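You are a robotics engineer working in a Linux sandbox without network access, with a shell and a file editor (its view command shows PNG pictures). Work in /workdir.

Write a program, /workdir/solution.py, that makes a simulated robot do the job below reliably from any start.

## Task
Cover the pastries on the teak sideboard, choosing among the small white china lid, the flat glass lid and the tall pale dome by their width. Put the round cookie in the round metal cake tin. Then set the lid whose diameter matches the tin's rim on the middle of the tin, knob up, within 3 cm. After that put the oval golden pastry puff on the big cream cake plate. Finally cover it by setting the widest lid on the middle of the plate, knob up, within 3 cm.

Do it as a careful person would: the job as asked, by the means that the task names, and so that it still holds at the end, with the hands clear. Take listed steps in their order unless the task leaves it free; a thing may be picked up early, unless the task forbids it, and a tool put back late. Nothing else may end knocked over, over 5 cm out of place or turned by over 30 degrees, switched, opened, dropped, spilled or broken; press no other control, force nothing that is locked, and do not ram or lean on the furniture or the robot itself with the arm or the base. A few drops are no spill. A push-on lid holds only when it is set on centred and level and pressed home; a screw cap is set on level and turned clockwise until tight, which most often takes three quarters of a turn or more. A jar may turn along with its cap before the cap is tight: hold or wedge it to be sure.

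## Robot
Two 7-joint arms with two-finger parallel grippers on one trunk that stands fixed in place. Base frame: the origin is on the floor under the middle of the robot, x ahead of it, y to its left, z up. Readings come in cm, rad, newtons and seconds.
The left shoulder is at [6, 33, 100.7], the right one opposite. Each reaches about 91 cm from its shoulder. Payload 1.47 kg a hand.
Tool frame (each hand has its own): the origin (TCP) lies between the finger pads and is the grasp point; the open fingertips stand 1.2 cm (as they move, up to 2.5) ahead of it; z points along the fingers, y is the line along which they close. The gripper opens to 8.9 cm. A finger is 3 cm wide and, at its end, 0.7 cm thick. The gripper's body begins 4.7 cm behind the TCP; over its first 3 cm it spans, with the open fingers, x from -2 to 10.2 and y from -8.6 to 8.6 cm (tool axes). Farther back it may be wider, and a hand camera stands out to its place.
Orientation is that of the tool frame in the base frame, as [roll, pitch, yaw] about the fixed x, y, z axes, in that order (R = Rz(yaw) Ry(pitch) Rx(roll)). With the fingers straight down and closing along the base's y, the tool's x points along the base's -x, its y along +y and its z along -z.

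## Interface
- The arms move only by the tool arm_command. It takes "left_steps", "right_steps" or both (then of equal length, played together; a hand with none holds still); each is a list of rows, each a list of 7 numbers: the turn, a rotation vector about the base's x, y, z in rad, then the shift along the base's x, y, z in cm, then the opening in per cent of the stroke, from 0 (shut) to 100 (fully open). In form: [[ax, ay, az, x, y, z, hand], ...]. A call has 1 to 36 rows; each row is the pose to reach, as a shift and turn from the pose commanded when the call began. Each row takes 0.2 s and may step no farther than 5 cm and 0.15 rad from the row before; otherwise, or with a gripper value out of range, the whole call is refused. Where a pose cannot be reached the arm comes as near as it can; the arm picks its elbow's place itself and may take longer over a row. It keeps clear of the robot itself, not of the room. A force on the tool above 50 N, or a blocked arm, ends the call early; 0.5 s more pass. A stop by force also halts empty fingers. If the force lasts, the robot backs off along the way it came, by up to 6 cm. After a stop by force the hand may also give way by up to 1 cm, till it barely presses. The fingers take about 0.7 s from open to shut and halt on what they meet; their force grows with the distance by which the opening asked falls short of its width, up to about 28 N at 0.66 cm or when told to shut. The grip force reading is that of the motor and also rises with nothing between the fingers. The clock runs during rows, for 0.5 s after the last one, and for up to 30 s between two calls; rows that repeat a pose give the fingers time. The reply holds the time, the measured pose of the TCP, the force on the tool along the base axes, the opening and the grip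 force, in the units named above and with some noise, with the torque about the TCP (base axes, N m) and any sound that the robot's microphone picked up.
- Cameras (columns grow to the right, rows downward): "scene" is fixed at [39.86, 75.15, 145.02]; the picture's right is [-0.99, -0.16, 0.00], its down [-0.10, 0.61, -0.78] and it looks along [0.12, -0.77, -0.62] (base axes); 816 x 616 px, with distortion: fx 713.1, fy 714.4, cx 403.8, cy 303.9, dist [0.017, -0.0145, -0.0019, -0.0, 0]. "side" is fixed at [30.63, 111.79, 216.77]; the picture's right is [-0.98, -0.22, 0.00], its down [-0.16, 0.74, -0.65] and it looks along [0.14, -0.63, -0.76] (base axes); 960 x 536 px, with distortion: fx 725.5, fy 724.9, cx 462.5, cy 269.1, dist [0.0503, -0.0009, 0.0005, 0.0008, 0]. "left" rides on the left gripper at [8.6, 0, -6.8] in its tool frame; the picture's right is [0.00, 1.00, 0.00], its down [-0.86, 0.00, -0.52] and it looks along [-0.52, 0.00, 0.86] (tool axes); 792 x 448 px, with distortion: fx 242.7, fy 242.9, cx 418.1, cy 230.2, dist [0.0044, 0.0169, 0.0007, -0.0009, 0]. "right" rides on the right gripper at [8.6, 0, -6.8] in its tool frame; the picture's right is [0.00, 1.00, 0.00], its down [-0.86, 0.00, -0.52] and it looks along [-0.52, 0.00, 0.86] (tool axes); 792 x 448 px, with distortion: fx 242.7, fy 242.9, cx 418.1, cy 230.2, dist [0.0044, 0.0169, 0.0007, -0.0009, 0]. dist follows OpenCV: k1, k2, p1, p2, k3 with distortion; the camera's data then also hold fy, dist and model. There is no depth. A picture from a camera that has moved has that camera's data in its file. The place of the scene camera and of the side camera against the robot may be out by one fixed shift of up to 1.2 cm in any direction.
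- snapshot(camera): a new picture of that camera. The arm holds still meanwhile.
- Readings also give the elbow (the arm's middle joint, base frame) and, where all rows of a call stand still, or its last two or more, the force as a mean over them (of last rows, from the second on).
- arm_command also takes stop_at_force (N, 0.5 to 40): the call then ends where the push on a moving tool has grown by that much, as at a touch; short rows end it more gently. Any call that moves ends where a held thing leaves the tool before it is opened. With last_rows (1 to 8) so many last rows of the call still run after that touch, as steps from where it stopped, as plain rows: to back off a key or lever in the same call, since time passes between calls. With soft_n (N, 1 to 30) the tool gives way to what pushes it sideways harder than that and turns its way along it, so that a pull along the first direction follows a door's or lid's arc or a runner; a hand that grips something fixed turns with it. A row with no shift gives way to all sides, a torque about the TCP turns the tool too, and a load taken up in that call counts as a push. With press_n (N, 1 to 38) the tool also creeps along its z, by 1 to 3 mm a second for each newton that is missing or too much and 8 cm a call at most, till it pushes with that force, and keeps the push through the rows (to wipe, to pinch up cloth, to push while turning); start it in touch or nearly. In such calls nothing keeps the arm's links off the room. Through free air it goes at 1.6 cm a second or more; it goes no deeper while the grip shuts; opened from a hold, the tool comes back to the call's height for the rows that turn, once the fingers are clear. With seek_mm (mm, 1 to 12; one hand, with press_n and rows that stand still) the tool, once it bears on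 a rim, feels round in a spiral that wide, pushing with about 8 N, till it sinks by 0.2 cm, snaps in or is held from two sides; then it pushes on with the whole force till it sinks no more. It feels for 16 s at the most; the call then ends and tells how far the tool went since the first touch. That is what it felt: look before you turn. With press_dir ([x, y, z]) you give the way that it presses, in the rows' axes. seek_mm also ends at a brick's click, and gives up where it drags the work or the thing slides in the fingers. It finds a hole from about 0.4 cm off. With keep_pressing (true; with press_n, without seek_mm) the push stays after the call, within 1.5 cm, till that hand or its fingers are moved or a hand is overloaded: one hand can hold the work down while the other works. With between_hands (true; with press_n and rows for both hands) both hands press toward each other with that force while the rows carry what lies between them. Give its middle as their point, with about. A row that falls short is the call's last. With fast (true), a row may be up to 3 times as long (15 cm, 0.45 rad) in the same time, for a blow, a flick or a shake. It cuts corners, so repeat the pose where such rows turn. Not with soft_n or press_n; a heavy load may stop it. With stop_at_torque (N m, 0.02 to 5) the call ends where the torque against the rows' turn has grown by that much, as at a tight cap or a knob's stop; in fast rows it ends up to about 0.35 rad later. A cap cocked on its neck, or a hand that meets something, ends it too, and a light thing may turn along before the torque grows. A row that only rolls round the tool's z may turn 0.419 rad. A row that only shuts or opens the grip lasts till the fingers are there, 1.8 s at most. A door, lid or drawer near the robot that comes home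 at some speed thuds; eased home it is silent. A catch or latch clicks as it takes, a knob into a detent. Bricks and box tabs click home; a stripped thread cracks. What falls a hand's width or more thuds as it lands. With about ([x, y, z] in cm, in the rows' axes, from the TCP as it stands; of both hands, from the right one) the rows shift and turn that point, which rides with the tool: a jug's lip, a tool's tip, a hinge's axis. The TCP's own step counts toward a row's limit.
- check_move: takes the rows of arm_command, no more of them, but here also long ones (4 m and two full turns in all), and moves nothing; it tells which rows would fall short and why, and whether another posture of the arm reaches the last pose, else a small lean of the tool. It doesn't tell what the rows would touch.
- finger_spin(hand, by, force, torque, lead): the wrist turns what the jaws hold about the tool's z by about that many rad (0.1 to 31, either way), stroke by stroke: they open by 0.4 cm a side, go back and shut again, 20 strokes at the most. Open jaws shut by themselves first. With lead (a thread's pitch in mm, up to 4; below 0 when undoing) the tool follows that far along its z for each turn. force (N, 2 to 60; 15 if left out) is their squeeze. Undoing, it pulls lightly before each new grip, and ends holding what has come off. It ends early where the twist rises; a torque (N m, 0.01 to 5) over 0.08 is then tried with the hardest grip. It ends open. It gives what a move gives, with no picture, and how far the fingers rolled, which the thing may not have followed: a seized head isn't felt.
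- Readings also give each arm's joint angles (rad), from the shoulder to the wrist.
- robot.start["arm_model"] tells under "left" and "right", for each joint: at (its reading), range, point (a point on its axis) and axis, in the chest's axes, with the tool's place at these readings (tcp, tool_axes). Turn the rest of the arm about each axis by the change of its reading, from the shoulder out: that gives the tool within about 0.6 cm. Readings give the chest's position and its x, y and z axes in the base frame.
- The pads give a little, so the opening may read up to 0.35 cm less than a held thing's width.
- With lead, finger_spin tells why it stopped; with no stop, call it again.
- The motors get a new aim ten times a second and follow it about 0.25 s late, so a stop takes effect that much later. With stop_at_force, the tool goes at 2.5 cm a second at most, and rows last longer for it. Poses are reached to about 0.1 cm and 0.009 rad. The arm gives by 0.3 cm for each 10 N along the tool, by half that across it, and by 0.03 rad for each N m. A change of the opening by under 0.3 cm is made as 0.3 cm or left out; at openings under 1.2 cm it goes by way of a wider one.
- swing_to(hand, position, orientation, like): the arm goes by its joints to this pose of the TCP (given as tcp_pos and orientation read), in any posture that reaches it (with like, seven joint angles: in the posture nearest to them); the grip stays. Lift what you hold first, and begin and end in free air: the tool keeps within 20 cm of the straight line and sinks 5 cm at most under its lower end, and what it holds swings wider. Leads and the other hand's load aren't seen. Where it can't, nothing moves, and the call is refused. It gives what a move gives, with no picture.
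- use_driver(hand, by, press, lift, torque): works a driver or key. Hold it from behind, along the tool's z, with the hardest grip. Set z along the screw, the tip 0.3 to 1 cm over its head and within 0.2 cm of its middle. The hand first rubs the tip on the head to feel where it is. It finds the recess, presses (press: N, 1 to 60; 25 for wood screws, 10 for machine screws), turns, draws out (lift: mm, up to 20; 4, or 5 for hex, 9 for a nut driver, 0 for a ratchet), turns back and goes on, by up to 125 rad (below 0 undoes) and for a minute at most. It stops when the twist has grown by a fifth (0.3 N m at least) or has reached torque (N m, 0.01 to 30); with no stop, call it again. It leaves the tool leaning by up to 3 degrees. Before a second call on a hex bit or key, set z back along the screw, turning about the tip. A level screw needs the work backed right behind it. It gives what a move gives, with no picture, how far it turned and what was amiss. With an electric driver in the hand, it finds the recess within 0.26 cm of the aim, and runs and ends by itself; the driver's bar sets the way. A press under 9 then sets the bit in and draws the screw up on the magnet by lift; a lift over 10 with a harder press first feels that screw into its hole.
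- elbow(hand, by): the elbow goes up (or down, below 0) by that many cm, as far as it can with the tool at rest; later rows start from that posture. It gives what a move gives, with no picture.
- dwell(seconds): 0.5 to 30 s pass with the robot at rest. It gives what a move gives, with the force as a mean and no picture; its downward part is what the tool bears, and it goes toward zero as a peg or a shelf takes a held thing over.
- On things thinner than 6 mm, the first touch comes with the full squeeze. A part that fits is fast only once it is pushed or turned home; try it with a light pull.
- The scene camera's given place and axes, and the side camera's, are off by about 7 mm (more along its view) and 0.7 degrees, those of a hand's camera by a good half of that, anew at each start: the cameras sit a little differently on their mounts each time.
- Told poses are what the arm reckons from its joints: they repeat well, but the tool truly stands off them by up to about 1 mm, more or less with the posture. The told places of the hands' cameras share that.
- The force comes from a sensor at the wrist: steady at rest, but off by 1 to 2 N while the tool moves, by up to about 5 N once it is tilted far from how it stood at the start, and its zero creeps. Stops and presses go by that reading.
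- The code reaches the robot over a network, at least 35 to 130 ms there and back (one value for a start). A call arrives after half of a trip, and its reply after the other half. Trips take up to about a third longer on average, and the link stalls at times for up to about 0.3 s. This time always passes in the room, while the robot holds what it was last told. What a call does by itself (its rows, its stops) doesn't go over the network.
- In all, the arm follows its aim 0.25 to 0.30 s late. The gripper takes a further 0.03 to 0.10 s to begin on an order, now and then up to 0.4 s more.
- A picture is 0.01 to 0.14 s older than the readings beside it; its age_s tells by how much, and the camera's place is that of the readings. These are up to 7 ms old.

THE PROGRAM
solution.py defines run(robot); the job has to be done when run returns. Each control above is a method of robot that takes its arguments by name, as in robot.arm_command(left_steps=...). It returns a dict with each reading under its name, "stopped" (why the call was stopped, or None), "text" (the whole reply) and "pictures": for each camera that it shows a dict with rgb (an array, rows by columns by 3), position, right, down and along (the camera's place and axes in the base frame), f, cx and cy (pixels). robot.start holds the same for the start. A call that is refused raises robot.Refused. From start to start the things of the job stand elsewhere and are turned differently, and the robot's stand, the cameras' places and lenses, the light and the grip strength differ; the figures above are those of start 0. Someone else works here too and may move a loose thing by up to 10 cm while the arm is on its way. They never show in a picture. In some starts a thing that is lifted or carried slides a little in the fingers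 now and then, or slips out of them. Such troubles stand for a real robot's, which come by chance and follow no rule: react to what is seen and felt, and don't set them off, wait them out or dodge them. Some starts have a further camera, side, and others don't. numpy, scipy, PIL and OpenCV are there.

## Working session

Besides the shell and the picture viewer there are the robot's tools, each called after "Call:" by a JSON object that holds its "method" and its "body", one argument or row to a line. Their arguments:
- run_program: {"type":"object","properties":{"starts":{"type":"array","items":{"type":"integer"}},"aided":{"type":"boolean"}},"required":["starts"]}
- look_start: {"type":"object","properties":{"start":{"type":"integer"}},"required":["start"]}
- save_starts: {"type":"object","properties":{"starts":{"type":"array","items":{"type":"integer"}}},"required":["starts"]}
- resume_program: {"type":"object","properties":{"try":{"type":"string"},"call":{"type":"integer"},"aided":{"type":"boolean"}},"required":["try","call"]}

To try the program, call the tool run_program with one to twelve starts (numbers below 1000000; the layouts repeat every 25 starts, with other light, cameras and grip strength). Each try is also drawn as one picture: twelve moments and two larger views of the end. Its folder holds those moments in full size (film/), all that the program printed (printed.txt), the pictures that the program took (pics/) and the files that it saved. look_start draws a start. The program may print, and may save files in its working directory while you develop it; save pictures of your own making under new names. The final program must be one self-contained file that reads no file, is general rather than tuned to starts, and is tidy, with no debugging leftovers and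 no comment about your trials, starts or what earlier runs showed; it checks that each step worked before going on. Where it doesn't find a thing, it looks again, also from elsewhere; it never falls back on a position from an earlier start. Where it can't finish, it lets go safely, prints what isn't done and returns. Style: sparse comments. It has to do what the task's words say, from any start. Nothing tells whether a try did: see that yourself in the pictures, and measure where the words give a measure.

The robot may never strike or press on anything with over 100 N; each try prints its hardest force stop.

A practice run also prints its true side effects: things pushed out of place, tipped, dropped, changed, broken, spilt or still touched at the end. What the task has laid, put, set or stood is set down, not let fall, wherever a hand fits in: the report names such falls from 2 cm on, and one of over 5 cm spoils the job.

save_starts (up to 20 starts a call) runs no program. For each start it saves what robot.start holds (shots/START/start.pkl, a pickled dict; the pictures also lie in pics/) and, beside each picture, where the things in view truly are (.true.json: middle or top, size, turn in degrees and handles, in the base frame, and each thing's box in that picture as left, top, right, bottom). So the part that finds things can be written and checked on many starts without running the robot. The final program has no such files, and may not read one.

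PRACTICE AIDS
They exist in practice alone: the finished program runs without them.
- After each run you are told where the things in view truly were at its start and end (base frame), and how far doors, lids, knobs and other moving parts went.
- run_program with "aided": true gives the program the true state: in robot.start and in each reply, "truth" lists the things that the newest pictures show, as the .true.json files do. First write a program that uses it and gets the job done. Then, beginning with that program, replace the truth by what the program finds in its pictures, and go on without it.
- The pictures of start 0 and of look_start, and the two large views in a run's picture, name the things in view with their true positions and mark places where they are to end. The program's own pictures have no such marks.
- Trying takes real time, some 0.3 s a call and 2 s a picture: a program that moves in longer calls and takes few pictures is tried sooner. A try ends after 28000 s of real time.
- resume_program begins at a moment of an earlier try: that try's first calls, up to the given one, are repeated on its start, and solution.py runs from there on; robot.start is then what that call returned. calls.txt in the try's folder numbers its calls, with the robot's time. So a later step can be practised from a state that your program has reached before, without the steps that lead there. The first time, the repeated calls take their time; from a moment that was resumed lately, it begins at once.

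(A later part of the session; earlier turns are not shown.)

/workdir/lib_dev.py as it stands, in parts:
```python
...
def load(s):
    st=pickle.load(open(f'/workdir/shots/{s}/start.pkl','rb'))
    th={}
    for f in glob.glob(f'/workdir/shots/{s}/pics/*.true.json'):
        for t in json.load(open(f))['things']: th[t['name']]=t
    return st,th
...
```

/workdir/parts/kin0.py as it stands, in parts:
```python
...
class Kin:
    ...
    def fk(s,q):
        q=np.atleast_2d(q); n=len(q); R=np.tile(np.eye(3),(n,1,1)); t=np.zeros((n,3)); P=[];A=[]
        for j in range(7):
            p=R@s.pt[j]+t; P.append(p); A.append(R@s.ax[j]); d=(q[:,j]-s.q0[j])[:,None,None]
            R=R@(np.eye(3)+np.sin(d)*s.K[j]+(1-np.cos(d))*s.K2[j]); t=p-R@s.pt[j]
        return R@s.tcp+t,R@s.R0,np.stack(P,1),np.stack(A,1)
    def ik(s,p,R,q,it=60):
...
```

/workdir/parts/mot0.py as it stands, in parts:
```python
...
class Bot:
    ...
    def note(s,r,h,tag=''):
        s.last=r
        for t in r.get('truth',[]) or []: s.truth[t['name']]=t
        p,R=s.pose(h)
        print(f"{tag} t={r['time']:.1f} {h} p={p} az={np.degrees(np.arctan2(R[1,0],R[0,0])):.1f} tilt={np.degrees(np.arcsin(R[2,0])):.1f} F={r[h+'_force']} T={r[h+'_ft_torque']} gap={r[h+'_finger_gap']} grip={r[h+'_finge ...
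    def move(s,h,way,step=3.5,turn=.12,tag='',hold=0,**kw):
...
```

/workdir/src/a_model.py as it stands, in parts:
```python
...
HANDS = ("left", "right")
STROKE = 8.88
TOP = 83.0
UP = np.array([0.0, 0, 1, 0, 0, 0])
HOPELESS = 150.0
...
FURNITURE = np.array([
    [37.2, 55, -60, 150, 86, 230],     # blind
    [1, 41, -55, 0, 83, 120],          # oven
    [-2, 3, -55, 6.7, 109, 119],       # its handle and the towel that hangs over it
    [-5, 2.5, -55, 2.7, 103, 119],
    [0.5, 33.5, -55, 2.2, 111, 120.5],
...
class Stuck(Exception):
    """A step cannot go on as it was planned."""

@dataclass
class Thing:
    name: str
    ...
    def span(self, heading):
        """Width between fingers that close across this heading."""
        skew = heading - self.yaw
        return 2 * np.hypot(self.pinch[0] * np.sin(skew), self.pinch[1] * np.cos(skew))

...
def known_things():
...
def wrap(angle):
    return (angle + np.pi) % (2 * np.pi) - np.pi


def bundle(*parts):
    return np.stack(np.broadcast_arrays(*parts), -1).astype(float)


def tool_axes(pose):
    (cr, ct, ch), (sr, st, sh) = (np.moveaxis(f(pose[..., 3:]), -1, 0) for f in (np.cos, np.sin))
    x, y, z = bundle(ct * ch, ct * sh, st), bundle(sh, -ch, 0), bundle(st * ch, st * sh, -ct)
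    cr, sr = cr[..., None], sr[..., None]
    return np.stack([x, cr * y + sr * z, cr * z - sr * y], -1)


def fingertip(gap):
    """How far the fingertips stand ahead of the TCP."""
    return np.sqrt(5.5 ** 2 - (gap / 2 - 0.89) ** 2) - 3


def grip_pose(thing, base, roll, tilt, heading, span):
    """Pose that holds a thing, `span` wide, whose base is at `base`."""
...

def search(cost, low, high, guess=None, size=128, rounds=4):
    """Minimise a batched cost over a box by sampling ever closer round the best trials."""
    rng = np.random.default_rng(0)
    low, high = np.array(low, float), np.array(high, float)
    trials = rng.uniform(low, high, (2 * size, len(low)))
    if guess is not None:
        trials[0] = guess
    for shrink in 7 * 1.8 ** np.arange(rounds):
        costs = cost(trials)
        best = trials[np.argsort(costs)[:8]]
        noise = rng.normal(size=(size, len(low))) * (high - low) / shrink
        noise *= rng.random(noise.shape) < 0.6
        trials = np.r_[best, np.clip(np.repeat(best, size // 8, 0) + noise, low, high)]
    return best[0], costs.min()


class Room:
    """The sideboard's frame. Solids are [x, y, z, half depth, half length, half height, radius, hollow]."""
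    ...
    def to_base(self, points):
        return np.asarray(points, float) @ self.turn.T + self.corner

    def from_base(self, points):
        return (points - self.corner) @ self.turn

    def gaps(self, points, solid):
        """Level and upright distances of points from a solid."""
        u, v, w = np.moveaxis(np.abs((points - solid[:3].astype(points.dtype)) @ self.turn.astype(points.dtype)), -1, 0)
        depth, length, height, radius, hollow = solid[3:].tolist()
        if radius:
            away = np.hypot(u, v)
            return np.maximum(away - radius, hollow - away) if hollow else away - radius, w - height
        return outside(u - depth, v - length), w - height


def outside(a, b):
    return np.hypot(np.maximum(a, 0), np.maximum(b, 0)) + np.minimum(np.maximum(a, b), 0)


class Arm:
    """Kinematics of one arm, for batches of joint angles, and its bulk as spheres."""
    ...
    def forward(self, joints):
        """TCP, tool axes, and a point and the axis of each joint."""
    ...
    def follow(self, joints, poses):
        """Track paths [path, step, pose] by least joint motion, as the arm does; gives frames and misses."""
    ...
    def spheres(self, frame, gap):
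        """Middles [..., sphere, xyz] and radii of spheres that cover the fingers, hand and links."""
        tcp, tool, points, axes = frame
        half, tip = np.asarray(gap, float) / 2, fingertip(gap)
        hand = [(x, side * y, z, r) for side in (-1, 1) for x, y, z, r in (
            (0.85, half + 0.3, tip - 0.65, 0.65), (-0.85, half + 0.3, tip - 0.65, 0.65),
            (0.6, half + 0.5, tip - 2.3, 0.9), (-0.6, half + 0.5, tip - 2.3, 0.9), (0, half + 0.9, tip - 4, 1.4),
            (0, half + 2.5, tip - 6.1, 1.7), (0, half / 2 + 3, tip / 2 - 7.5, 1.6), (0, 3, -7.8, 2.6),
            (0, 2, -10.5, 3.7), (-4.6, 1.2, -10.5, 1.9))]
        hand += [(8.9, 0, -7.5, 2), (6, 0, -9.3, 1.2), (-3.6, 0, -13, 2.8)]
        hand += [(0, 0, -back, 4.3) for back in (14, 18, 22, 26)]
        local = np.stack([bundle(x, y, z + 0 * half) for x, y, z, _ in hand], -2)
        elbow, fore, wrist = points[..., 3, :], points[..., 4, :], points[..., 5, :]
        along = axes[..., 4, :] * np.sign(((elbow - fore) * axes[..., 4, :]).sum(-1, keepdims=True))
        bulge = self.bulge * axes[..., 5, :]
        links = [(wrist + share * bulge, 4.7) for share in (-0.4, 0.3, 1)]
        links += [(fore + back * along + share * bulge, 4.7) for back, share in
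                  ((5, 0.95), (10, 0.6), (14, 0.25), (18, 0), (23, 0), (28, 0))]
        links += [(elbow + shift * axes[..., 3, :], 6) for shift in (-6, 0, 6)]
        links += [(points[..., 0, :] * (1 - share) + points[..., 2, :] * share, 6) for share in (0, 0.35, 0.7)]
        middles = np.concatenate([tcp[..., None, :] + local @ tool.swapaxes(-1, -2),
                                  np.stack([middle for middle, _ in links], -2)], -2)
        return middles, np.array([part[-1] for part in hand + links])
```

```bash
cd /workdir/src
python3 - <<'E'
s=open('a_model.py').read()
a=s.index('    def gaps(self, points, solid):'); b=s.index('def outside')
s=s[:a]+'''    def gaps(self, points, solids):
        """Level and upright distances of the points from each solid in turn."""
        u, v, w = np.moveaxis(self.from_base(points), -1, 0).astype(np.float32, order="C")
        for x, y, z, depth, length, height, radius, hollow in np.c_[self.from_base(solids[:, :3]), solids[:, 3:]].tolist():
            if radius:
                away = np.sqrt((u - x) ** 2 + (v - y) ** 2)
                level = np.maximum(away - radius, hollow - away) if hollow else away - radius
            else:
                level = outside(np.abs(u - x) - depth, np.abs(v - y) - length)
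            yield level, np.abs(w - z) - height


'''+s[b:]
s=s.replace("return np.hypot(np.maximum(a, 0), np.maximum(b, 0)) + np.minimum(np.maximum(a, b), 0)","return np.sqrt(np.maximum(a, 0) ** 2 + np.maximum(b, 0) ** 2) + np.minimum(np.maximum(a, b), 0)")
s=s.replace("bulge = self.bulge * axes[..., 5, :]","bulge = 7 * self.side * axes[..., 5, :]")
s=s.replace("@dataclass\nclass Thing","@dataclass(eq=False)\nclass Thing")
s=s.replace('''def search(cost''','''def backed_off(pose, back, up):
    return pose + up * UP - back * np.concatenate([tool_axes(pose)[..., 2], 0 * pose[..., :3]], -1)


def between(keys, stride, turn):
    """Evenly spaced poses from each key pose [..., key, pose] to the next, without the first."""
    legs = []
    for a, b in zip(np.moveaxis(keys, -2, 0), np.moveaxis(keys, -2, 0)[1:]):
        shift, swing = np.linalg.norm((b - a)[..., :3], axis=-1), np.linalg.norm((b - a)[..., 3:], axis=-1)
        count = max(1, int(np.ceil(max(shift.max() / stride, swing.max() / turn))))
        legs += [a + (b - a) * step / count for step in range(1, count + 1)]
    return np.stack(legs, -2)


def search(cost''')
open('a_model.py','w').write(s)
E
cat > c_motion.py <<'E'


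class Body:
    """The robot's readings, and moves that keep clear of the room."""

    def __init__(self, robot):
        self.robot, self.reading = robot, robot.start
        self.arms = {hand: Arm(robot.start, hand) for hand in HANDS}
        self.asked = {hand: min(self.gap(hand), STROKE) for hand in HANDS}
        self.things = known_things()
        self.room = None

    def gap(self, hand):
        return self.reading[hand + "_finger_gap"]

    def joints(self, hand):
        return np.array(self.reading[hand + "_joint angles"])

    def pose(self, hand, near=0.0):
        roll, pitch, yaw = self.reading[hand + "_orientation"]
        return np.array([*self.reading[hand + "_tcp_pos"], wrap(roll - np.pi), -pitch, near + wrap(yaw - near)])

    def easy_heading(self, hand):
        """The heading, counted on from the present one, at which the wrist is in the middle of its range."""
        return self.pose(hand)[5] - self.arms[hand].side * self.joints(hand)[6]

    def bulk(self, hand):
        middles, radii = self.arms[hand].spheres(self.arms[hand].forward(self.joints(hand)[None]), self.gap(hand))
        return middles[0], radii

    def solids(self, but=None):
        parts = [part for thing in self.things if thing.at is not None and thing is not but for part in thing.solids()]
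        return np.r_[self.room.furniture, np.reshape(parts, (-1, 8))]

    def send(self, hand, rows, **guard):
        opening = 100 * self.asked[hand] / STROKE
        self.reading = self.robot.arm_command(**{hand + "_steps": [[*map(float, row), opening] for row in rows]}, **guard)
        return self.reading["stopped"]

    def set_gap(self, hand, gap):
        self.asked[hand] = float(np.clip(gap, 0, STROKE))
        self.send(hand, np.zeros((2, 6)))

    def move(self, hand, keys, stride=3.5, start_heading=None, **guard):
        """Go through the key poses; gives the reason if the arm stopped early."""
        keys = np.atleast_2d(keys)
        here = self.pose(hand, keys[0, 5] if start_heading is None else start_heading)
        poses = between(np.r_[[here], keys], stride, 0.13)
        for part in np.array_split(poses, -(-len(poses) // 22)):
            turns = Rotation.from_matrix(tool_axes(part) @ tool_axes(here).T).as_rotvec()
            stopped = self.send(hand, np.c_[turns, part[:, :3] - here[:3]], **guard)
            here = self.pose(hand, part[-1, 5])
            if stopped:
                return stopped
            if np.abs((here - part[-1]) * [1, 1, 1, 10, 10, 10]).max() > 0.8:
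                return "the arm fell short"
        return None

    def go(self, hand, keys, **how):
        stopped = self.move(hand, keys, **how)
        if stopped:
            raise Stuck(stopped)

    def strain(self, hand, keys, gap, solids, lead_in=False):
        """Cost of leading the hand through key poses [path, key, pose]: closeness to solids and lack of reach."""
        arm, keys = self.arms[hand], np.concatenate([np.tile(self.pose(hand), (len(keys), 1, 1)), keys], 1)
        skip = between(keys[:, :2], 9, 0.5).shape[1] - 1 if lead_in else 0
        frames, misses = arm.follow(self.joints(hand), between(keys, 9, 0.5))
        middles, radii = arm.spheres([part[:, skip:] for part in frames], np.reshape(gap, (-1, 1)))
        clear = np.stack([(outside(*gaps) - radii.astype(np.float32)).min(-1) for gaps in self.room.gaps(middles, solids)], -1)
        close = np.maximum(0, 3.5 - clear) ** 2
        return (close.max(1).sum(1) + 2 * close.mean(1).sum(1) + 200 * np.maximum(0, -clear.min((1, 2)))
                + 400 * np.maximum(0, misses[:, skip:].max(1) - 0.1))

    def travel(self, hand, goal, but=None):
        """Take the empty hand to a pose by the clearest way with two turning points."""
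        here, (middles, radii) = self.pose(hand), self.bulk(other(hand))
        keep = radii > 1.9
        solids = np.r_[self.solids(but), np.c_[middles, 0 * middles[:, :2], radii + 1, radii + 1, 0 * radii][keep][::2]]

        def keys(trials):
            shares = np.array([[1 / 3], [2 / 3]])
            vias = here + shares * (goal - here) + trials.reshape(-1, 2, 6)
            vias[..., 2] = np.maximum(vias[..., 2], TOP + 10)
            return np.concatenate([vias, np.tile(goal, (len(trials), 1, 1))], 1)

        def cost(trials):
            legs = np.diff(keys(trials), axis=1, prepend=np.tile(here, (len(trials), 1, 1)))
            rows = np.maximum(np.linalg.norm(legs[..., :3], axis=-1) / 3.5, np.linalg.norm(legs[..., 3:], axis=-1) / 0.13)
            return self.strain(hand, keys(trials), self.gap(hand), solids) + 0.3 * rows.sum(1)

        reach = np.tile([14, 14, 12, 0.1, 0.5, 0.6], 2)
        best, value = search(cost, -reach, reach, guess=np.zeros(12), size=64)
        if value > 2 * HOPELESS:
            raise Stuck(f"no clear way for the {hand} hand")
        self.go(hand, keys(best[None])[0], start_heading=here[5])

    def park(self, hand):
        """Draw a hand back beside its shoulder, out of the other's way."""
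        home = np.array([27, 35 * self.arms[hand].side, 113])
        here = self.pose(hand)
        if np.linalg.norm(here[:3] - home) < 12:
            return
        easy = self.easy_heading(hand)

        def cost(trials):
            effort = np.linalg.norm(trials[:, :3] - home, axis=1) + 3 * np.abs(trials[:, 3:] - here[3:]).sum(1)
            return self.strain(hand, trials[:, None], self.gap(hand), self.solids(), lead_in=True) + effort

        self.travel(hand, search(cost, [*home - 6, 0, -0.2, easy - 3], [*home + 6, 0, 0.5, easy + 3], size=48)[0])


def other(hand):
    return HANDS[hand == "left"]
E
cat > d_job.py <<'E'


@dataclass
class Grip:
    hand: str
    thing: Thing
    heading: float
    tilt: float
    roll: float
    swing: float        # turn between taking and setting down
    short: float        # how far short of the middle it is set down, to spare reach
    aside: np.ndarray   # shift of the hover pose

    def __post_init__(self):
        self.span = self.thing.span(self.heading)

    def pose(self, base, swung=False):
        return grip_pose(self.thing, base, self.roll, self.tilt, self.heading + swung * self.swing, self.span)

    def hover(self):
        return backed_off(self.pose(self.thing.at), 6, 4) + self.aside


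class Job(Sight):
    def seat(self, thing, vessel):
        """Where the thing's base lies once it is in or on the middle of the vessel."""
        return vessel.at + [0, 0, vessel.floor if thing.radius < vessel.radius - 1.5 else vessel.height]

    def in_place(self, thing, vessel):
        if thing.at is None or vessel.at is None:
            return False
        off = thing.at - self.seat(thing, vessel)
        room = 2.0 if thing.knob else vessel.radius - thing.radius if vessel.height > 3 else 4.0
        return np.hypot(*off[:2]) < room and abs(off[2]) < 1

    def way_out(self, thing, goal):
        """Places for the thing's base: eased up, drawn out from what hems it in, raised, and over the goal."""
        solids, low = self.solids(thing), thing.at[2] + 2.15
        fixed = np.arange(len(solids)) < len(FURNITURE)
        bottoms, tops = solids[:, 2] - solids[:, 5], solids[:, 2] + solids[:, 5]
        beside = (tops > low - 0.2) & (bottoms < low + thing.height)
        above = fixed & (bottoms < low + thing.height + 10)

        def places(trials):
            stops = np.stack([0 * trials[:, :2], trials[:, :2], trials[:, 2:], 0 * trials[:, :2] + (goal - thing.at)[:2]], 1)
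            stops = np.concatenate([stops, 0 * stops[..., :1]], -1) + thing.at
            shares = np.linspace(0, 1, 11)[1:, None]
            points = stops[:, :-1, None] + np.diff(stops, axis=1)[:, :, None] * shares
            gaps = np.stack([level for level, _ in self.room.gaps(points, solids)], -1) - thing.radius
            under = np.where((gaps[:, 2].min(1) < 1.5) & ~fixed, tops, 0).max(1)
            return stops, gaps, np.maximum(np.maximum(under, goal[2] + 1) + 1.4, low)

        def cost(trials):
            stops, gaps, height = places(trials)
            close = np.maximum(0, 2.5 - gaps) ** 2 + 10 * np.maximum(0, 0.5 - gaps)
            tight = close[:, :2][..., beside].reshape(len(trials), 20, -1)
            return ((tight.max(1) + tight.mean(1)).sum(1) + 3 * close[:, 1, -1][:, above].sum(1)
                    + close[:, 2][..., above].max(1).sum(1) + 0.3 * height
                    + 0.15 * np.linalg.norm(np.diff(stops[:, :3], axis=1), axis=-1).sum(1))

        best, _ = search(cost, [-5, -5, -18, -18], [5, 5, 18, 18], guess=np.zeros(4), size=256, rounds=6)
        (stops,), _, (height,) = places(best[None])
        path = stops[[0, 1, 2, 2, 3]]
        path[:, 2] = [low - 1.1, low, low, height, height]
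        return path

    def shortfall(self, grip, goal):
        toward = (self.arms[grip.hand].points[0] - goal) * [1, 1, 0]
        return np.multiply.outer(grip.short, toward / np.linalg.norm(toward))

    def setting_poses(self, grip, goal, height):
        """Over the goal, on it, and drawn back from it."""
        place = goal + self.shortfall(grip, goal)
        down = grip.pose(place, True)
        return [down + (height - goal[2]) * UP, down, backed_off(down, 5, 5)]

    def plan_grip(self, hand, thing, goal, path):
        """The best way for this hand to take the thing and to set it down, with its cost."""
        solids, easy, here = self.solids(thing), self.easy_heading(hand), self.pose(hand)
        tilts, roll, liking = ((0, 1.15), 0, 0.75) if thing.knob else ((-0.6, 0.6), 0.22, 0)
        if thing.height < 1 and not thing.knob:
            tilts, roll = (-0.15, 0.15), 0

        def grips(trials):
            return Grip(hand, thing, *trials.T[:5], bundle(*trials.T[5:], 0, 0, 0, 0))

        def cost(trials):
            grip = grips(trials)
            keys = [grip.hover(), grip.pose(thing.at), grip.pose(path[2]), grip.pose(path[3])]
            keys += self.setting_poses(grip, goal, path[4, 2])
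            length, width = thing.pinch[:2]
            slant = (length ** 2 - width ** 2) * np.sin(2 * (grip.heading - thing.yaw)) * 2 / grip.span ** 2
            unease = (8 * ((grip.tilt - liking) / tilts[1]) ** 2 + 120 * grip.roll ** 2 + np.abs(grip.swing)
                      + 6 * grip.short ** 2 + 0.15 * (grip.aside ** 2).sum(-1) + np.abs(grip.heading - here[5])
                      + 100 * slant ** 2 + 3 * (grip.span - 2 * width))
            return self.strain(hand, np.stack(keys, 1), thing.opening(grip.heading), solids, lead_in=True) + unease

        best, value = search(cost, [easy - 3.4, tilts[0], -roll, -1.7, 0, -5, -5],
                             [easy + 3.4, tilts[1], roll, 1.7, 1.2 if thing.knob else 2.5, 5, 5], rounds=5)
        return grips(best), value

    def choose_grip(self, thing, goal, path):
        plans = []
        for hand in (self.hand, other(self.hand)):
            grip, value = self.plan_grip(hand, thing, goal, path)
            plans.append((value + 12 * len(plans) + 25 * self.mishaps.count((hand, thing)), value, grip))
            if plans[0][0] < 25:
                break
        _, value, grip = min(plans, key=lambda plan: plan[0])
        if value > HOPELESS:
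            raise Stuck(f"the {thing.name} is out of reach")
        return grip

    def take_up(self, hand):
        self.park(other(hand))
        self.hand = hand

    def approach(self, grip):
        """Bring the open fingers round the thing, looking at each stage; False if it has moved away."""
        hand, thing = grip.hand, grip.thing
        planned, yaw = thing.at.copy(), thing.yaw
        self.take_up(hand)
        self.asked[hand] = float(thing.opening(grip.heading))
        self.travel(hand, grip.hover())
        for stage, leeway in enumerate((2.5, 1.5, 0.9)):
            before = thing.at.copy()
            seen = self.look([hand], [thing])
            turned = abs(wrap(2 * (thing.yaw - yaw))) / 2
            if stage < 2 and not seen:
                thing.at = None
            if thing.at is None or np.linalg.norm(thing.at - before) > leeway or turned > 0.3:
                break
            if stage == 0:
                self.go(hand, backed_off(grip.pose(thing.at), 2, 1))
            elif stage == 2:
                thing.at = before
                return True
            elif not self.settle(grip):
                break
        if stage:
            self.go(hand, backed_off(self.pose(hand), 4, 4))
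        return False

    def settle(self, grip):
        """Lower the fingers round the thing; for a flat one, down to what it lies on."""
        hand, thing = grip.hand, grip.thing
        pose = grip.pose(thing.at)
        here = self.pose(hand, pose[5])
        keys = [backed_off(pose, 2, 1)] if np.linalg.norm((here - backed_off(pose, 2, 1))[:3]) > 0.3 else []
        if thing.pinch[3] > 0:
            self.move(hand, keys + [pose], stride=0.5, stop_at_force=5)
            return np.linalg.norm((self.pose(hand) - pose)[:3]) < 0.4
        growth = fingertip(grip.span) - fingertip(self.gap(hand))
        self.move(hand, keys + [pose + 0.8 * UP], stride=0.5, stop_at_force=5)
        self.move(hand, pose - 0.7 * UP, stride=0.2, stop_at_force=3)
        touch = self.pose(hand, pose[5])
        if touch[2] > pose[2] - growth + 0.45:
            return False
        self.go(hand, touch + growth * UP)
        return True

    def holds(self, grip):
        width = 2 * grip.thing.pinch[1]
        return 0.6 * width < self.gap(grip.hand) < grip.span + 0.8 and self.reading[grip.hand + "_finger_force"] > 2

    def close_on(self, grip):
        self.set_gap(grip.hand, 0)

    def carry(self, grip, keys, stride):
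        stopped = self.move(grip.hand, keys, stride=stride)
        if not self.holds(grip):
            raise Stuck(f"the {grip.thing.name} slipped out")
        if stopped:
            raise Stuck(stopped)

    def aim(self, grip, goal, height):
        """Choose anew how to turn the held thing on its way to a goal that has moved."""
        here = self.pose(grip.hand)
        grip.heading, solids = here[5], self.solids(grip.thing)

        def cost(trials):
            grip.swing, grip.short = trials.T
            keys = np.stack(self.setting_poses(grip, goal, height), 1)
            return self.strain(grip.hand, keys, grip.span + 1, solids) + np.abs(grip.swing) + 6 * grip.short ** 2

        (grip.swing, grip.short), value = search(cost, [-1.7, 0], [1.7, 1.2 if grip.thing.knob else 2.5], size=32)
        if value > HOPELESS:
            raise Stuck(f"the place for the {grip.thing.name} is out of reach")

    def deliver(self, grip, vessel, path):
        hand, thing, height = grip.hand, grip.thing, path[4, 2]
        self.carry(grip, [grip.pose(place) for place in path[:4]], 1.5)
        goal = self.seat(thing, vessel)
        for arrived in (False, True, True, True):
            self.look(self.cameras(), [vessel], held=grip)
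            moved = np.linalg.norm(self.seat(thing, vessel) - goal)
            if arrived and moved < 0.8:
                break
            goal = self.seat(thing, vessel)
            if moved > 1.5:
                self.aim(grip, goal, height)
            above = self.setting_poses(grip, goal, height)[0]
            self.carry(grip, [self.pose(hand, grip.heading + arrived * grip.swing), above][not arrived and 0:], 2.5)
        _, down, away = self.setting_poses(grip, goal, height)
        self.carry(grip, down + 1.8 * UP, 2.5)
        self.lower(grip, down[2] - 1, down[2] + 0.6)
        self.release(grip, away)

    def lower(self, grip, lowest, expected):
        """Go down until the held thing is borne; a touch well above the expected height is tried again."""
        force = 4.5 if grip.thing.knob else 2.5
        for push in (force, force + 2):
            pose = self.pose(grip.hand)
            self.move(grip.hand, pose + (lowest - pose[2]) * UP, stride=0.3, stop_at_force=push)
            if self.pose(grip.hand)[2] < expected or not self.holds(grip):
                break

    def release(self, grip, away=None):
        hand, thing = grip.hand, grip.thing
        thing.at = self.held_at(grip)
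        self.set_gap(hand, max(self.gap(hand), 2 * thing.pinch[1]) + (2.0 if thing.knob else 1.0))
        self.held = None
        pose = self.pose(hand)
        self.go(hand, [backed_off(pose, 2, 1), backed_off(pose, 5, 5)])

    def held_at(self, grip):
        pose = self.pose(grip.hand)
        return pose[:3] - grip_pose(grip.thing, np.zeros(3), *pose[3:], grip.span)[:3]

    def let_go(self):
        """After a mishap: set down what is still held, and draw the hand back."""
        grip = self.held
        if grip:
            if self.holds(grip):
                floor = self.pose(grip.hand)[2] - (self.held_at(grip)[2] - TOP)
                self.lower(grip, floor - 1, np.inf)
            self.release(grip)

    def bring(self, thing, vessel):
        """Put the thing in or on the vessel, and see that it is there."""
        for _ in range(8):
            try:
                for item in (thing, vessel):
                    if item.at is None:
                        self.seek(item)
                if self.in_place(thing, vessel):
                    return
                goal = self.seat(thing, vessel)
                path = self.way_out(thing, goal)
                grip = self.choose_grip(thing, goal, path)
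                if not self.approach(grip):
                    continue
                path[:3] += thing.at - path[0] + [0, 0, 1.05]
                self.held = grip
                self.close_on(grip)
                if not self.holds(grip):
                    raise Stuck(f"the fingers missed the {thing.name}")
                self.deliver(grip, vessel, path)
            except Stuck as trouble:
                print(f"Trying again: {trouble}")
                self.mishaps.append((self.hand, thing))
                self.let_go()
            if thing.at is not None and not self.look([self.hand], [thing]):
                thing.at = None
        raise Stuck(f"the {thing.name} could not be brought to the {vessel.name}")

    def do(self):
        self.hand, self.held, self.mishaps = "left", None, []
        self.survey()
        cookie, puff, tin, plate, *lids = self.things
        lids = [lid for lid in lids if lid.width]
        fitting, widest = min(lids, key=lambda lid: abs(lid.width - tin.width)), max(lids, key=lambda lid: lid.width)
        self.steps = [(cookie, tin), (fitting, tin), (puff, plate), (widest, plate)]
        for thing, vessel in self.steps:
            self.bring(thing, vessel)


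def run(robot):
    job = Job(robot)
    job.do()
E
```

```text
(no output)
```

```bash
cd /workdir/src
python3 - <<'E'
s=open('c_motion.py').read()
a=s.index('    def pose(self, hand, near'); b=s.index('    def bulk')
s=s[:a]+'''    def bearing(self, hand, point):
        """Direction of a point from the shoulder: the heading at which the wrist is in mid range."""
        x, y = point[:2] - self.arms[hand].points[0, :2]
        return np.arctan2(y, x)

    def pose(self, hand):
        """The measured pose, its heading counted the way round that the wrist is wound."""
        tcp, (roll, pitch, yaw) = np.array(self.reading[hand + "_tcp_pos"]), self.reading[hand + "_orientation"]
        wound = self.bearing(hand, tcp) + self.arms[hand].side * self.joints(hand)[6]
        return np.array([*tcp, wrap(roll - np.pi), -pitch, wound + wrap(yaw - wound)])

'''+s[b:]
s=s.replace("stride=3.5, start_heading=None, **guard","stride=3.5, **guard")
s=s.replace('''        keys = np.atleast_2d(keys)
        here = self.pose(hand, keys[0, 5] if start_heading is None else start_heading)
        poses = between(np.r_[[here], keys], stride, 0.13)''','''        here = self.pose(hand)
        poses = between(np.vstack([here, keys]), stride, 0.13)''')
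s=s.replace("self.pose(hand, part[-1, 5])","self.pose(hand)").replace(", start_heading=here[5])",")")
s=s.replace("        easy = self.easy_heading(hand)\n\n","\n").replace("easy - 3]","-2.8]").replace("easy + 3]","2.8]")
open('c_motion.py','w').write(s)
s=open('d_job.py').read()
s=s.replace("self.solids(thing), self.easy_heading(hand), self.pose(hand)","self.solids(thing), self.bearing(hand, thing.at), self.pose(hand)")
s=s.replace("self.pose(hand, pose[5])","self.pose(hand)").replace("easy - 3.4","easy - 3").replace("easy + 3.4","easy + 3")
s=s.replace('''            above = self.setting_poses(grip, goal, height)[0]
            self.carry(grip, [self.pose(hand, grip.heading + arrived * grip.swing), above][not arrived and 0:], 2.5)
''','''            self.carry(grip, self.setting_poses(grip, goal, height)[0], 2.5)
''')
s=s.replace("                path[:3] += thing.at - path[0] + [0, 0, 1.05]\n","                path = self.way_out(thing, goal)\n")
s=s.replace("        _, down, away = self.setting_poses(grip, goal, height)\n","        down = self.setting_poses(grip, goal, height)[1]\n").replace("self.release(grip, away)","self.release(grip)").replace("def release(self, grip, away=None)","def release(self, grip)")
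s=s.replace('''    def take_up(self, hand):
        self.park(other(hand))
        self.hand = hand

''','')
s=s.replace('''self.hand, self.held, self.mishaps = "left", None, []''','''self.held, self.mishaps = None, []''')
s=s.replace("planned, yaw = thing.at.copy(), thing.yaw","yaw = thing.yaw")
open('d_job.py','w').write(s)
s=open('c_motion.py').read()
s=s.replace("        self.room = None\n","        self.room, self.hand = None, \"left\"\n")
s=s.replace('''

def other(hand):''','''
    def take_up(self, hand):
        self.park(other(hand))
        self.hand = hand

    def watch(self, point, height):
        """Bring a hand camera to look down on a point from about this height, its picture lying along the sideboard."""
        def cost(hand, trials):
            tool = tool_axes(trials)
            ray = point - trials[:, :3] - tool @ [8.6, 0, -6.8]
            aim = (ray * (tool @ [-0.28, 0, 0.96])).sum(1) / np.linalg.norm(ray, axis=1)
            view = 600 * (1 - aim) + 25 * (ray[:, :2] ** 2).sum(1) / height ** 2 + 0.2 * (ray[:, 2] + height) ** 2
            return (self.strain(hand, trials[:, None], self.gap(hand), self.solids(), lead_in=True) + view
                    + 12 * (trials[:, 5] - self.room.heading) ** 2)

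        low, high = [*point + [-35, -25, height - 22], 0, 0, -2.5], [*point + [5, 25, height], 0, 0.9, 2.5]
        plans = {hand: search(lambda trials: cost(hand, trials), low, high, size=64, rounds=6) for hand in HANDS}
        hand = min(HANDS, key=lambda hand: plans[hand][1] + 12 * (hand != self.hand))
        self.take_up(hand)
        self.travel(hand, plans[hand][0])


def other(hand):''')
open('c_motion.py','w').write(s)
E
cat > aided.py <<'E'


import pickle, time
np.set_printoptions(precision=2, suppress=True, linewidth=200)
TRUE = {"cookie": "cashew cookie", "puff": "curry puff", "tin": "round cake tin", "plate": "cake plate", "glass lid": "glass pot lid", "dome": "cake dome"}


class Sight(Body):
    log, truth = [], {}

    def cameras(self):
        return list(self.robot.start["pictures"])

    def note(self, reply):
        for t in reply.get("truth") or []:
            old = self.truth.get(t["name"])
            if old and np.linalg.norm(np.subtract(old["centre"], t["centre"])) > 0.25 and not (self.held and TRUE[self.held.thing.name] == t["name"]):
                print("   MOVED", t["name"], old["centre"], "->", t["centre"], "yaw", t.get("yaw"), "tilt", t.get("tilt"))
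            self.truth[t["name"]] = t

    def use(self, things):
        for thing in things:
            t = self.truth.get(TRUE.get(thing.name))
            if t:
                thing.at, thing.yaw, thing.width = np.array([*t["centre"][:2], t["foot_top_z"][0]]), np.radians(t["yaw"]) * (thing.name == "puff"), np.mean(t["size"][:2])

    def record(self, cam, pic, things, held):
        self.log.append(dict(cam=cam, pic={k: v for k, v in pic.items() if k != "rgb"}, things=[t.name for t in things], held=held and held.thing.name,
                             reading={k: v for k, v in self.reading.items() if k not in ("pictures", "truth")}, truth=dict(self.truth)))
        pickle.dump(self.log, open("log.pkl", "wb"))

    def look(self, cameras, things, held=None):
        for cam in cameras:
            reply = self.robot.snapshot(camera=cam)
            self.note(reply)
            self.record(cam, reply["pictures"][cam], things, held)
        self.use(things)
        return True

    def seek(self, thing):
        self.look(self.cameras(), [thing])

    def survey(self):
        self.note(self.robot.start)
        for cam, pic in self.robot.start["pictures"].items():
            self.record(cam, pic, self.things, None)
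        self.use(self.things)
        p = self.truth["cake plate"]
        a = np.radians(p["yaw"] + 90)
        self.room = Room(*(np.array(p["centre"]) + Rotation.from_euler("z", a).apply([45.5 - 63, -30.7 - 25, 0]))[:2], a)
        self.watch(self.room.to_base([19, 35, TOP]), 38)
        self.look([self.hand, "scene"], self.things)

    def send(self, hand, rows, **guard):
        stopped = super().send(hand, rows, **guard)
        r = self.reading
        p = self.pose(hand)
        print(f"{r['time']:.1f} {hand[0]} n{len(rows)} {p[:3]} {np.degrees(p[3:]).round()} F{r[hand + '_force']} gap {r[hand + '_finger_gap']} {r[hand + '_finger_force']}N {(stopped or '')[8:110]}")
        return stopped
E
cat > aided_tail.py <<'E'


_plan = Job.plan_grip
def plan_grip(self, hand, thing, goal, path):
    t0 = time.process_time(); g, v = _plan(self, hand, thing, goal, path)
    print(f"PLAN {thing.name} {hand} cost {v:.1f} hd {np.degrees(g.heading):.0f} tilt {np.degrees(g.tilt):.0f} roll {np.degrees(g.roll):.0f} swing {np.degrees(g.swing):.0f} short {g.short:.1f} aside {g.aside[:2]} span {g.span:.1f} skew {np.degrees(wrap(2 * (g.heading - thing.yaw)) / 2):.0f} V {(path[1:3, :2] - thing.at[:2]).ravel().round(1)} H {path[4, 2]:.1f} cpu {time.process_time() - t0:.2f}")
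    return g, v
Job.plan_grip = plan_grip
E
cd ..; cat > fake.py <<'E'
import sys,time,pickle,copy,numpy as np,os
from lib_dev import load
from scipy.spatial.transform import Rotation as Rot
K={}; exec(open('/workdir/parts/kin0.py').read(),K)
def build(*parts): return ''.join(open(f'/workdir/src/{p}.py').read() for p in parts)
class Fake:
    class Refused(Exception): pass
    def __init__(s,n,M):
        s.M=M; st,th=load(n); s.start=dict(st); s.th={k:copy.deepcopy(v) for k,v in th.items()}; s.start['truth']=copy.deepcopy(list(s.th.values()))
        s.k={h:K['Kin'](st,h) for h in('left','right')}; s.q={h:np.array(st[h+'_joint angles']) for h in s.k}; s.g={h:8.88 for h in s.k}; s.held={h:None for h in s.k}; s.t=0
        s.arms={h:M['Arm'](st,h) for h in s.k}; s.worst={}; s.job=None
    def read(s,stop=None):
        r={'time':s.t,'stopped':stop}
        for h in s.k:
            p,R,_,_=s.k[h].fk(s.q[h]); r[h+'_tcp_pos']=p[0].tolist(); r[h+'_orientation']=Rot.from_matrix(R[0]).as_euler('xyz').tolist(); r[h+'_joint angles']=s.q[h].tolist(); r[h+'_finger_gap']=round(s.g[h],2); r[h+'_finger_force']=20 if s.held[h] else 0; r[h+'_force']=[0,0,0]
        return r
    def snapshot(s,camera): s.t+=.1; return {'pictures':{camera:s.start['pictures'][camera]},'truth':copy.deepcopy(list(s.th.values()))}
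    def arm_command(s,left_steps=None,right_steps=None,stop_at_force=None):
        h='left' if left_steps else 'right'; rows=np.array(left_steps or right_steps); k=s.k[h]; p0,R0=[a[0] for a in k.fk(s.q[h])[:2]]; M=s.M; stop=None
        assert len(rows)<=36; prev=np.zeros(7)
        for row in rows:
            assert np.linalg.norm(row[3:6]-prev[3:6])<=5 and (Rot.from_rotvec(row[:3])*Rot.from_rotvec(prev[:3]).inv()).magnitude()<=.15,(row,prev)
            s.t+=max(.2,np.linalg.norm(row[3:6]-prev[3:6])/2.5 if stop_at_force else 0); prev=row
            s.q[h]=k.ik(p0+row[3:6],Rot.from_rotvec(row[:3]).as_matrix()@R0,s.q[h],4)[0][0]; p,R=[a[0] for a in k.fk(s.q[h])[:2]]
            g=row[6]/100*8.88
            if s.held[h] and g>s.g[h]: s.held[h]=None
            if not s.held[h]:
                if g<s.g[h]-.5:
                    for n,w in(('cashew cookie',4.9),('curry puff',3.8),('glass pot lid',3.5),('cake dome',2.4)):
                        t=s.th[n]; c=np.r_[t['centre'][:2],t['foot_top_z'][1]]
                        if np.linalg.norm(c-p)<3.5 and g<w: s.held[h]=(n,R.T@(c-p)); g=w
                s.g[h]=g
            else:
                n,o=s.held[h]; t=s.th[n]; c=p+R@o; H=t['size'][2]; t['centre']=[c[0],c[1],c[2]-H/2]; t['foot_top_z']=[c[2]-H,c[2]]
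                if stop_at_force and c[2]-H<{'cashew cookie':83.3,'glass pot lid':89}.get(n,84.1): stop='touch'
            if stop_at_force and (p+R[:,2]*M['fingertip'](s.g[h]))[2]-1.5*abs(R[2,0])<83: stop='touch'
            j=s.job
            if j.room:
                mid,rad=s.arms[h].spheres(s.arms[h].forward(s.q[h][None]),s.g[h]); cl=[(M['outside'](*gp)-rad).min() for gp in j.room.gaps(mid,j.room.furniture)]
                i=int(np.argmin(cl))
                if cl[i]<s.worst.get('furn',(9,))[0]: s.worst['furn']=(round(float(cl[i]),1),i,round(s.t))
                o=M['other'](h); m2,r2=s.arms[o].spheres(s.arms[o].forward(s.q[o][None]),s.g[o]); d=(np.linalg.norm(mid[0][:,None]-m2[0],axis=2)-rad[:,None]-r2).min()
                if d<s.worst.get('arm',(99,))[0]: s.worst['arm']=(round(float(d),1),round(s.t))
            if stop: break
        s.t+=.6; return s.read(stop)
if __name__=='__main__':
    os.chdir('/tmp'); import io,contextlib
    verbose='-v' in sys.argv
    for n in [int(a) for a in sys.argv[1:] if a[0]!='-']:
        M={'__name__':'__main__'}; exec(compile(build('a_model','c_motion','aided','d_job','aided_tail'),'sol','exec'),M); r=Fake(n,M); j=M['Job'](r); r.job=j; t0=time.process_time(); o=io.StringIO()
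        try:
            with contextlib.redirect_stdout(o): j.do()
        except M['Stuck'] as e: o.write(f'STUCK {e}\n')
        print(f'== {n} t={r.t:.0f} cpu={time.process_time()-t0:.1f}',r.worst)
        print('\n'.join(l for l in o.getvalue().splitlines() if verbose or l[:4] in('PLAN','STUC','Tryi')))
E
python3 fake.py -v 0
```

```text
== 0 t=90 cpu=4.1 {'furn': (-0.5, 0, 36), 'arm': (13.2, 0)}
2.4 r n9 [ 27.23 -35.35 113.65] [  0.  -0. 160.] F[0, 0, 0] gap 8.88 0N 
5.4 l n12 [ 48.02   7.92 113.93] [  0.   7. -91.] F[0, 0, 0] gap 8.88 0N 
8.4 l n12 [ 58.64   4.13 112.64] [-0. 14. -3.] F[0, 0, 0] gap 8.88 0N 
PLAN cookie left cost 10.7 hd 39 tilt 0 roll 0 swing -2 short 0.0 aside [-0.1  -0.12] span 4.9 skew 39 V [0. 0. 0. 0.] H 90.4 cpu 0.31
11.0 l n9 [ 52.97 -13.85  95.28] [-0.  0. 39.] F[0, 0, 0] gap 6.6 0N 
12.3 l n3 [ 53.09 -13.71  88.28] [-0.  0. 39.] F[0, 0, 0] gap 6.6 0N 
14.0 l n5 [ 53.1  -13.7   86.08] [ 0.  0. 39.] F[0, 0, 0] gap 6.6 0N 
16.0 l n8 [ 53.1  -13.7   84.77] [ 0.  0. 39.] F[0, 0, 0] gap 6.6 0N 
16.8 l n1 [ 53.1 -13.7  85.1] [-0.  0. 39.] F[0, 0, 0] gap 6.6 0N 
17.9 l n2 [ 53.1 -13.7  85.1] [-0.  0. 39.] F[0, 0, 0] gap 4.9 20N 
19.9 l n7 [ 53.1  -13.7   92.68] [-0.  0. 39.] F[0, 0, 0] gap 4.9 20N 
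22.1 l n6 [59.   -0.   92.68] [-0.  0. 37.] F[0, 0, 0] gap 4.9 20N 
23.7 l n3 [59.   -0.   87.38] [-0.  0. 37.] F[0, 0, 0] gap 4.9 20N 
25.9 l n10 [59.   -0.   85.14] [-0.  0. 37.] F[0, 0, 0] gap 4.9 20N 
26.9 l n2 [59.   -0.   85.14] [-0.  0. 37.] F[0, 0, 0] gap 5.9 0N 
28.1 l n3 [58.97 -0.02 95.14] [-0.  0. 37.] F[0, 0, 0] gap 5.9 0N 
   MOVED cashew cookie [np.float64(58.99999993429427), np.float64(3.6378337918419046e-08), np.float64(91.03224945122331)] -> [np.float64(58.99999998158953), np.float64(8.67155750894702e-09), np.float64(83.49224947844667)] yaw 81.0 tilt 0
PLAN glass lid left cost 13.1 hd -6 tilt 44 roll 0 swing -17 short 0.0 aside [-1.05  0.63] span 3.5 skew -6 V [ 1.5  5.  -7.7 15.7] H 91.4 cpu 0.31
30.6 l n9 [73.23  2.13 96.45] [ 0. 44. -6.] F[0, 0, 0] gap 6.5 0N 
31.9 l n3 [77.02  1.21 90.55] [ 0. 44. -6.] F[0, 0, 0] gap 6.5 0N 
33.8 l n6 [78.39  1.06 88.1 ] [ 0. 44. -6.] F[0, 0, 0] gap 6.5 0N 
34.9 l n2 [78.39  1.06 88.1 ] [ 0. 44. -6.] F[0, 0, 0] gap 3.5 20N 
39.5 l n20 [70.73 16.77 96.5 ] [ 0. 44. -6.] F[0, 0, 0] gap 3.5 20N 
42.3 l n9 [58.44  0.24 96.5 ] [ -0.  44. -23.] F[0, 0, 0] gap 3.5 20N 
43.5 l n1 [58.44  0.24 95.9 ] [ -0.  44. -23.] F[0, 0, 0] gap 3.5 20N 
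45.5 l n10 [58.44  0.24 93.94] [ -0.  44. -23.] F[0, 0, 0] gap 3.5 20N 
46.5 l n2 [58.44  0.24 93.94] [ -0.  44. -23.] F[0, 0, 0] gap 5.5 0N 
47.7 l n3 [ 55.27   1.59 102.56] [ -0.  44. -23.] F[0, 0, 0] gap 5.5 0N 
   MOVED glass pot lid [np.float64(59.00000314626543), np.float64(6.926331986012446e-07), np.float64(93.6000012469769)] -> [np.float64(59.00000627733695), np.float64(1.1311355761212116e-06), np.float64(91.04000121809824)] yaw -90.0 tilt 0
PLAN puff left cost 29.7 hd -53 tilt 34 roll -7 swing 6 short 0.1 aside [-2.42  1.24] span 6.6 skew 75 V [0. 0. 0. 0.] H 94.6 cpu 0.37
PLAN puff right cost 47.3 hd -48 tilt 34 roll -5 swing 78 short 1.1 aside [-4.48  1.57] span 6.7 skew 80 V [0. 0. 0. 0.] H 94.6 cpu 0.44
50.2 l n9 [ 46.11 -18.49  94.95] [ -7.  34. -53.] F[0, 0, 0] gap 8.35 0N 
51.5 l n3 [ 49.5  -21.8   88.67] [ -7.  34. -53.] F[0, 0, 0] gap 8.35 0N 
53.4 l n6 [ 49.99 -22.84  86.03] [ -7.  34. -53.] F[0, 0, 0] gap 8.35 0N 
54.5 l n2 [ 49.99 -22.84  86.03] [ -7.  34. -53.] F[0, 0, 0] gap 3.8 20N 
57.1 l n10 [ 49.99 -22.84  97.67] [ -7.  34. -53.] F[0, 0, 0] gap 3.8 20N 
62.3 l n21 [62.57 25.64 97.67] [ -7.  34. -47.] F[0, 0, 0] gap 3.8 20N 
64.1 l n4 [62.57 25.64 88.93] [ -7.  34. -47.] F[0, 0, 0] gap 3.8 20N 
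66.1 l n10 [62.57 25.64 86.97] [ -7.  34. -47.] F[0, 0, 0] gap 3.8 20N 
67.1 l n2 [62.57 25.64 86.97] [ -7.  34. -47.] F[0, 0, 0] gap 4.8 0N 
68.3 l n3 [61.1  28.1  96.07] [ -7.  34. -47.] F[0, 0, 0] gap 4.8 0N 
   MOVED curry puff [np.float64(62.94054942969586), np.float64(25.008342184633772), np.float64(95.89000121407148)] -> [np.float64(62.940549436696266), np.float64(25.008342184694165), np.float64(85.19000000211783)] yaw -128.0 tilt 0
PLAN dome left cost 1.1 hd -51 tilt 56 roll 0 swing -1 short 0.3 aside [1.37 0.07] span 2.4 skew -51 V [-4.5  0.  -2.8  0.9] H 94.6 cpu 0.38
72.0 l n15 [ 70.29 -14.33 103.99] [ -0.  56. -51.] F[0, 0, 0] gap 5.4 0N 
73.1 l n2 [ 71.02 -16.95  98.73] [ -0.  56. -51.] F[0, 0, 0] gap 5.4 0N 
75.0 l n6 [ 72.06 -18.23  96.6 ] [ -0.  56. -51.] F[0, 0, 0] gap 5.4 0N 
76.1 l n2 [ 72.06 -18.23  96.6 ] [ -0.  56. -51.] F[0, 0, 0] gap 2.4 20N 
79.5 l n14 [ 69.26 -17.36 108.24] [  0.  56. -51.] F[0, 0, 0] gap 2.4 20N 
84.1 l n18 [ 62.11  25.83 108.24] [  0.  56. -52.] F[0, 0, 0] gap 2.4 20N 
85.9 l n4 [62.11 25.83 99.5 ] [  0.  56. -52.] F[0, 0, 0] gap 2.4 20N 
87.9 l n10 [62.11 25.83 97.54] [  0.  56. -52.] F[0, 0, 0] gap 2.4 20N 
88.9 l n2 [62.11 25.83 97.54] [  0.  56. -52.] F[0, 0, 0] gap 4.4 0N 
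90.1 l n3 [ 59.57  29.07 105.37] [  0.  56. -52.] F[0, 0, 0] gap 4.4 0N 
   MOVED cake dome [np.float64(62.730331582475934), np.float64(25.03784021470911), np.float64(101.19000123623823)] -> [np.float64(62.73033158634277), np.float64(25.037840216654207), np.float64(90.49000002372864)] yaw -90.0 tilt 0
```

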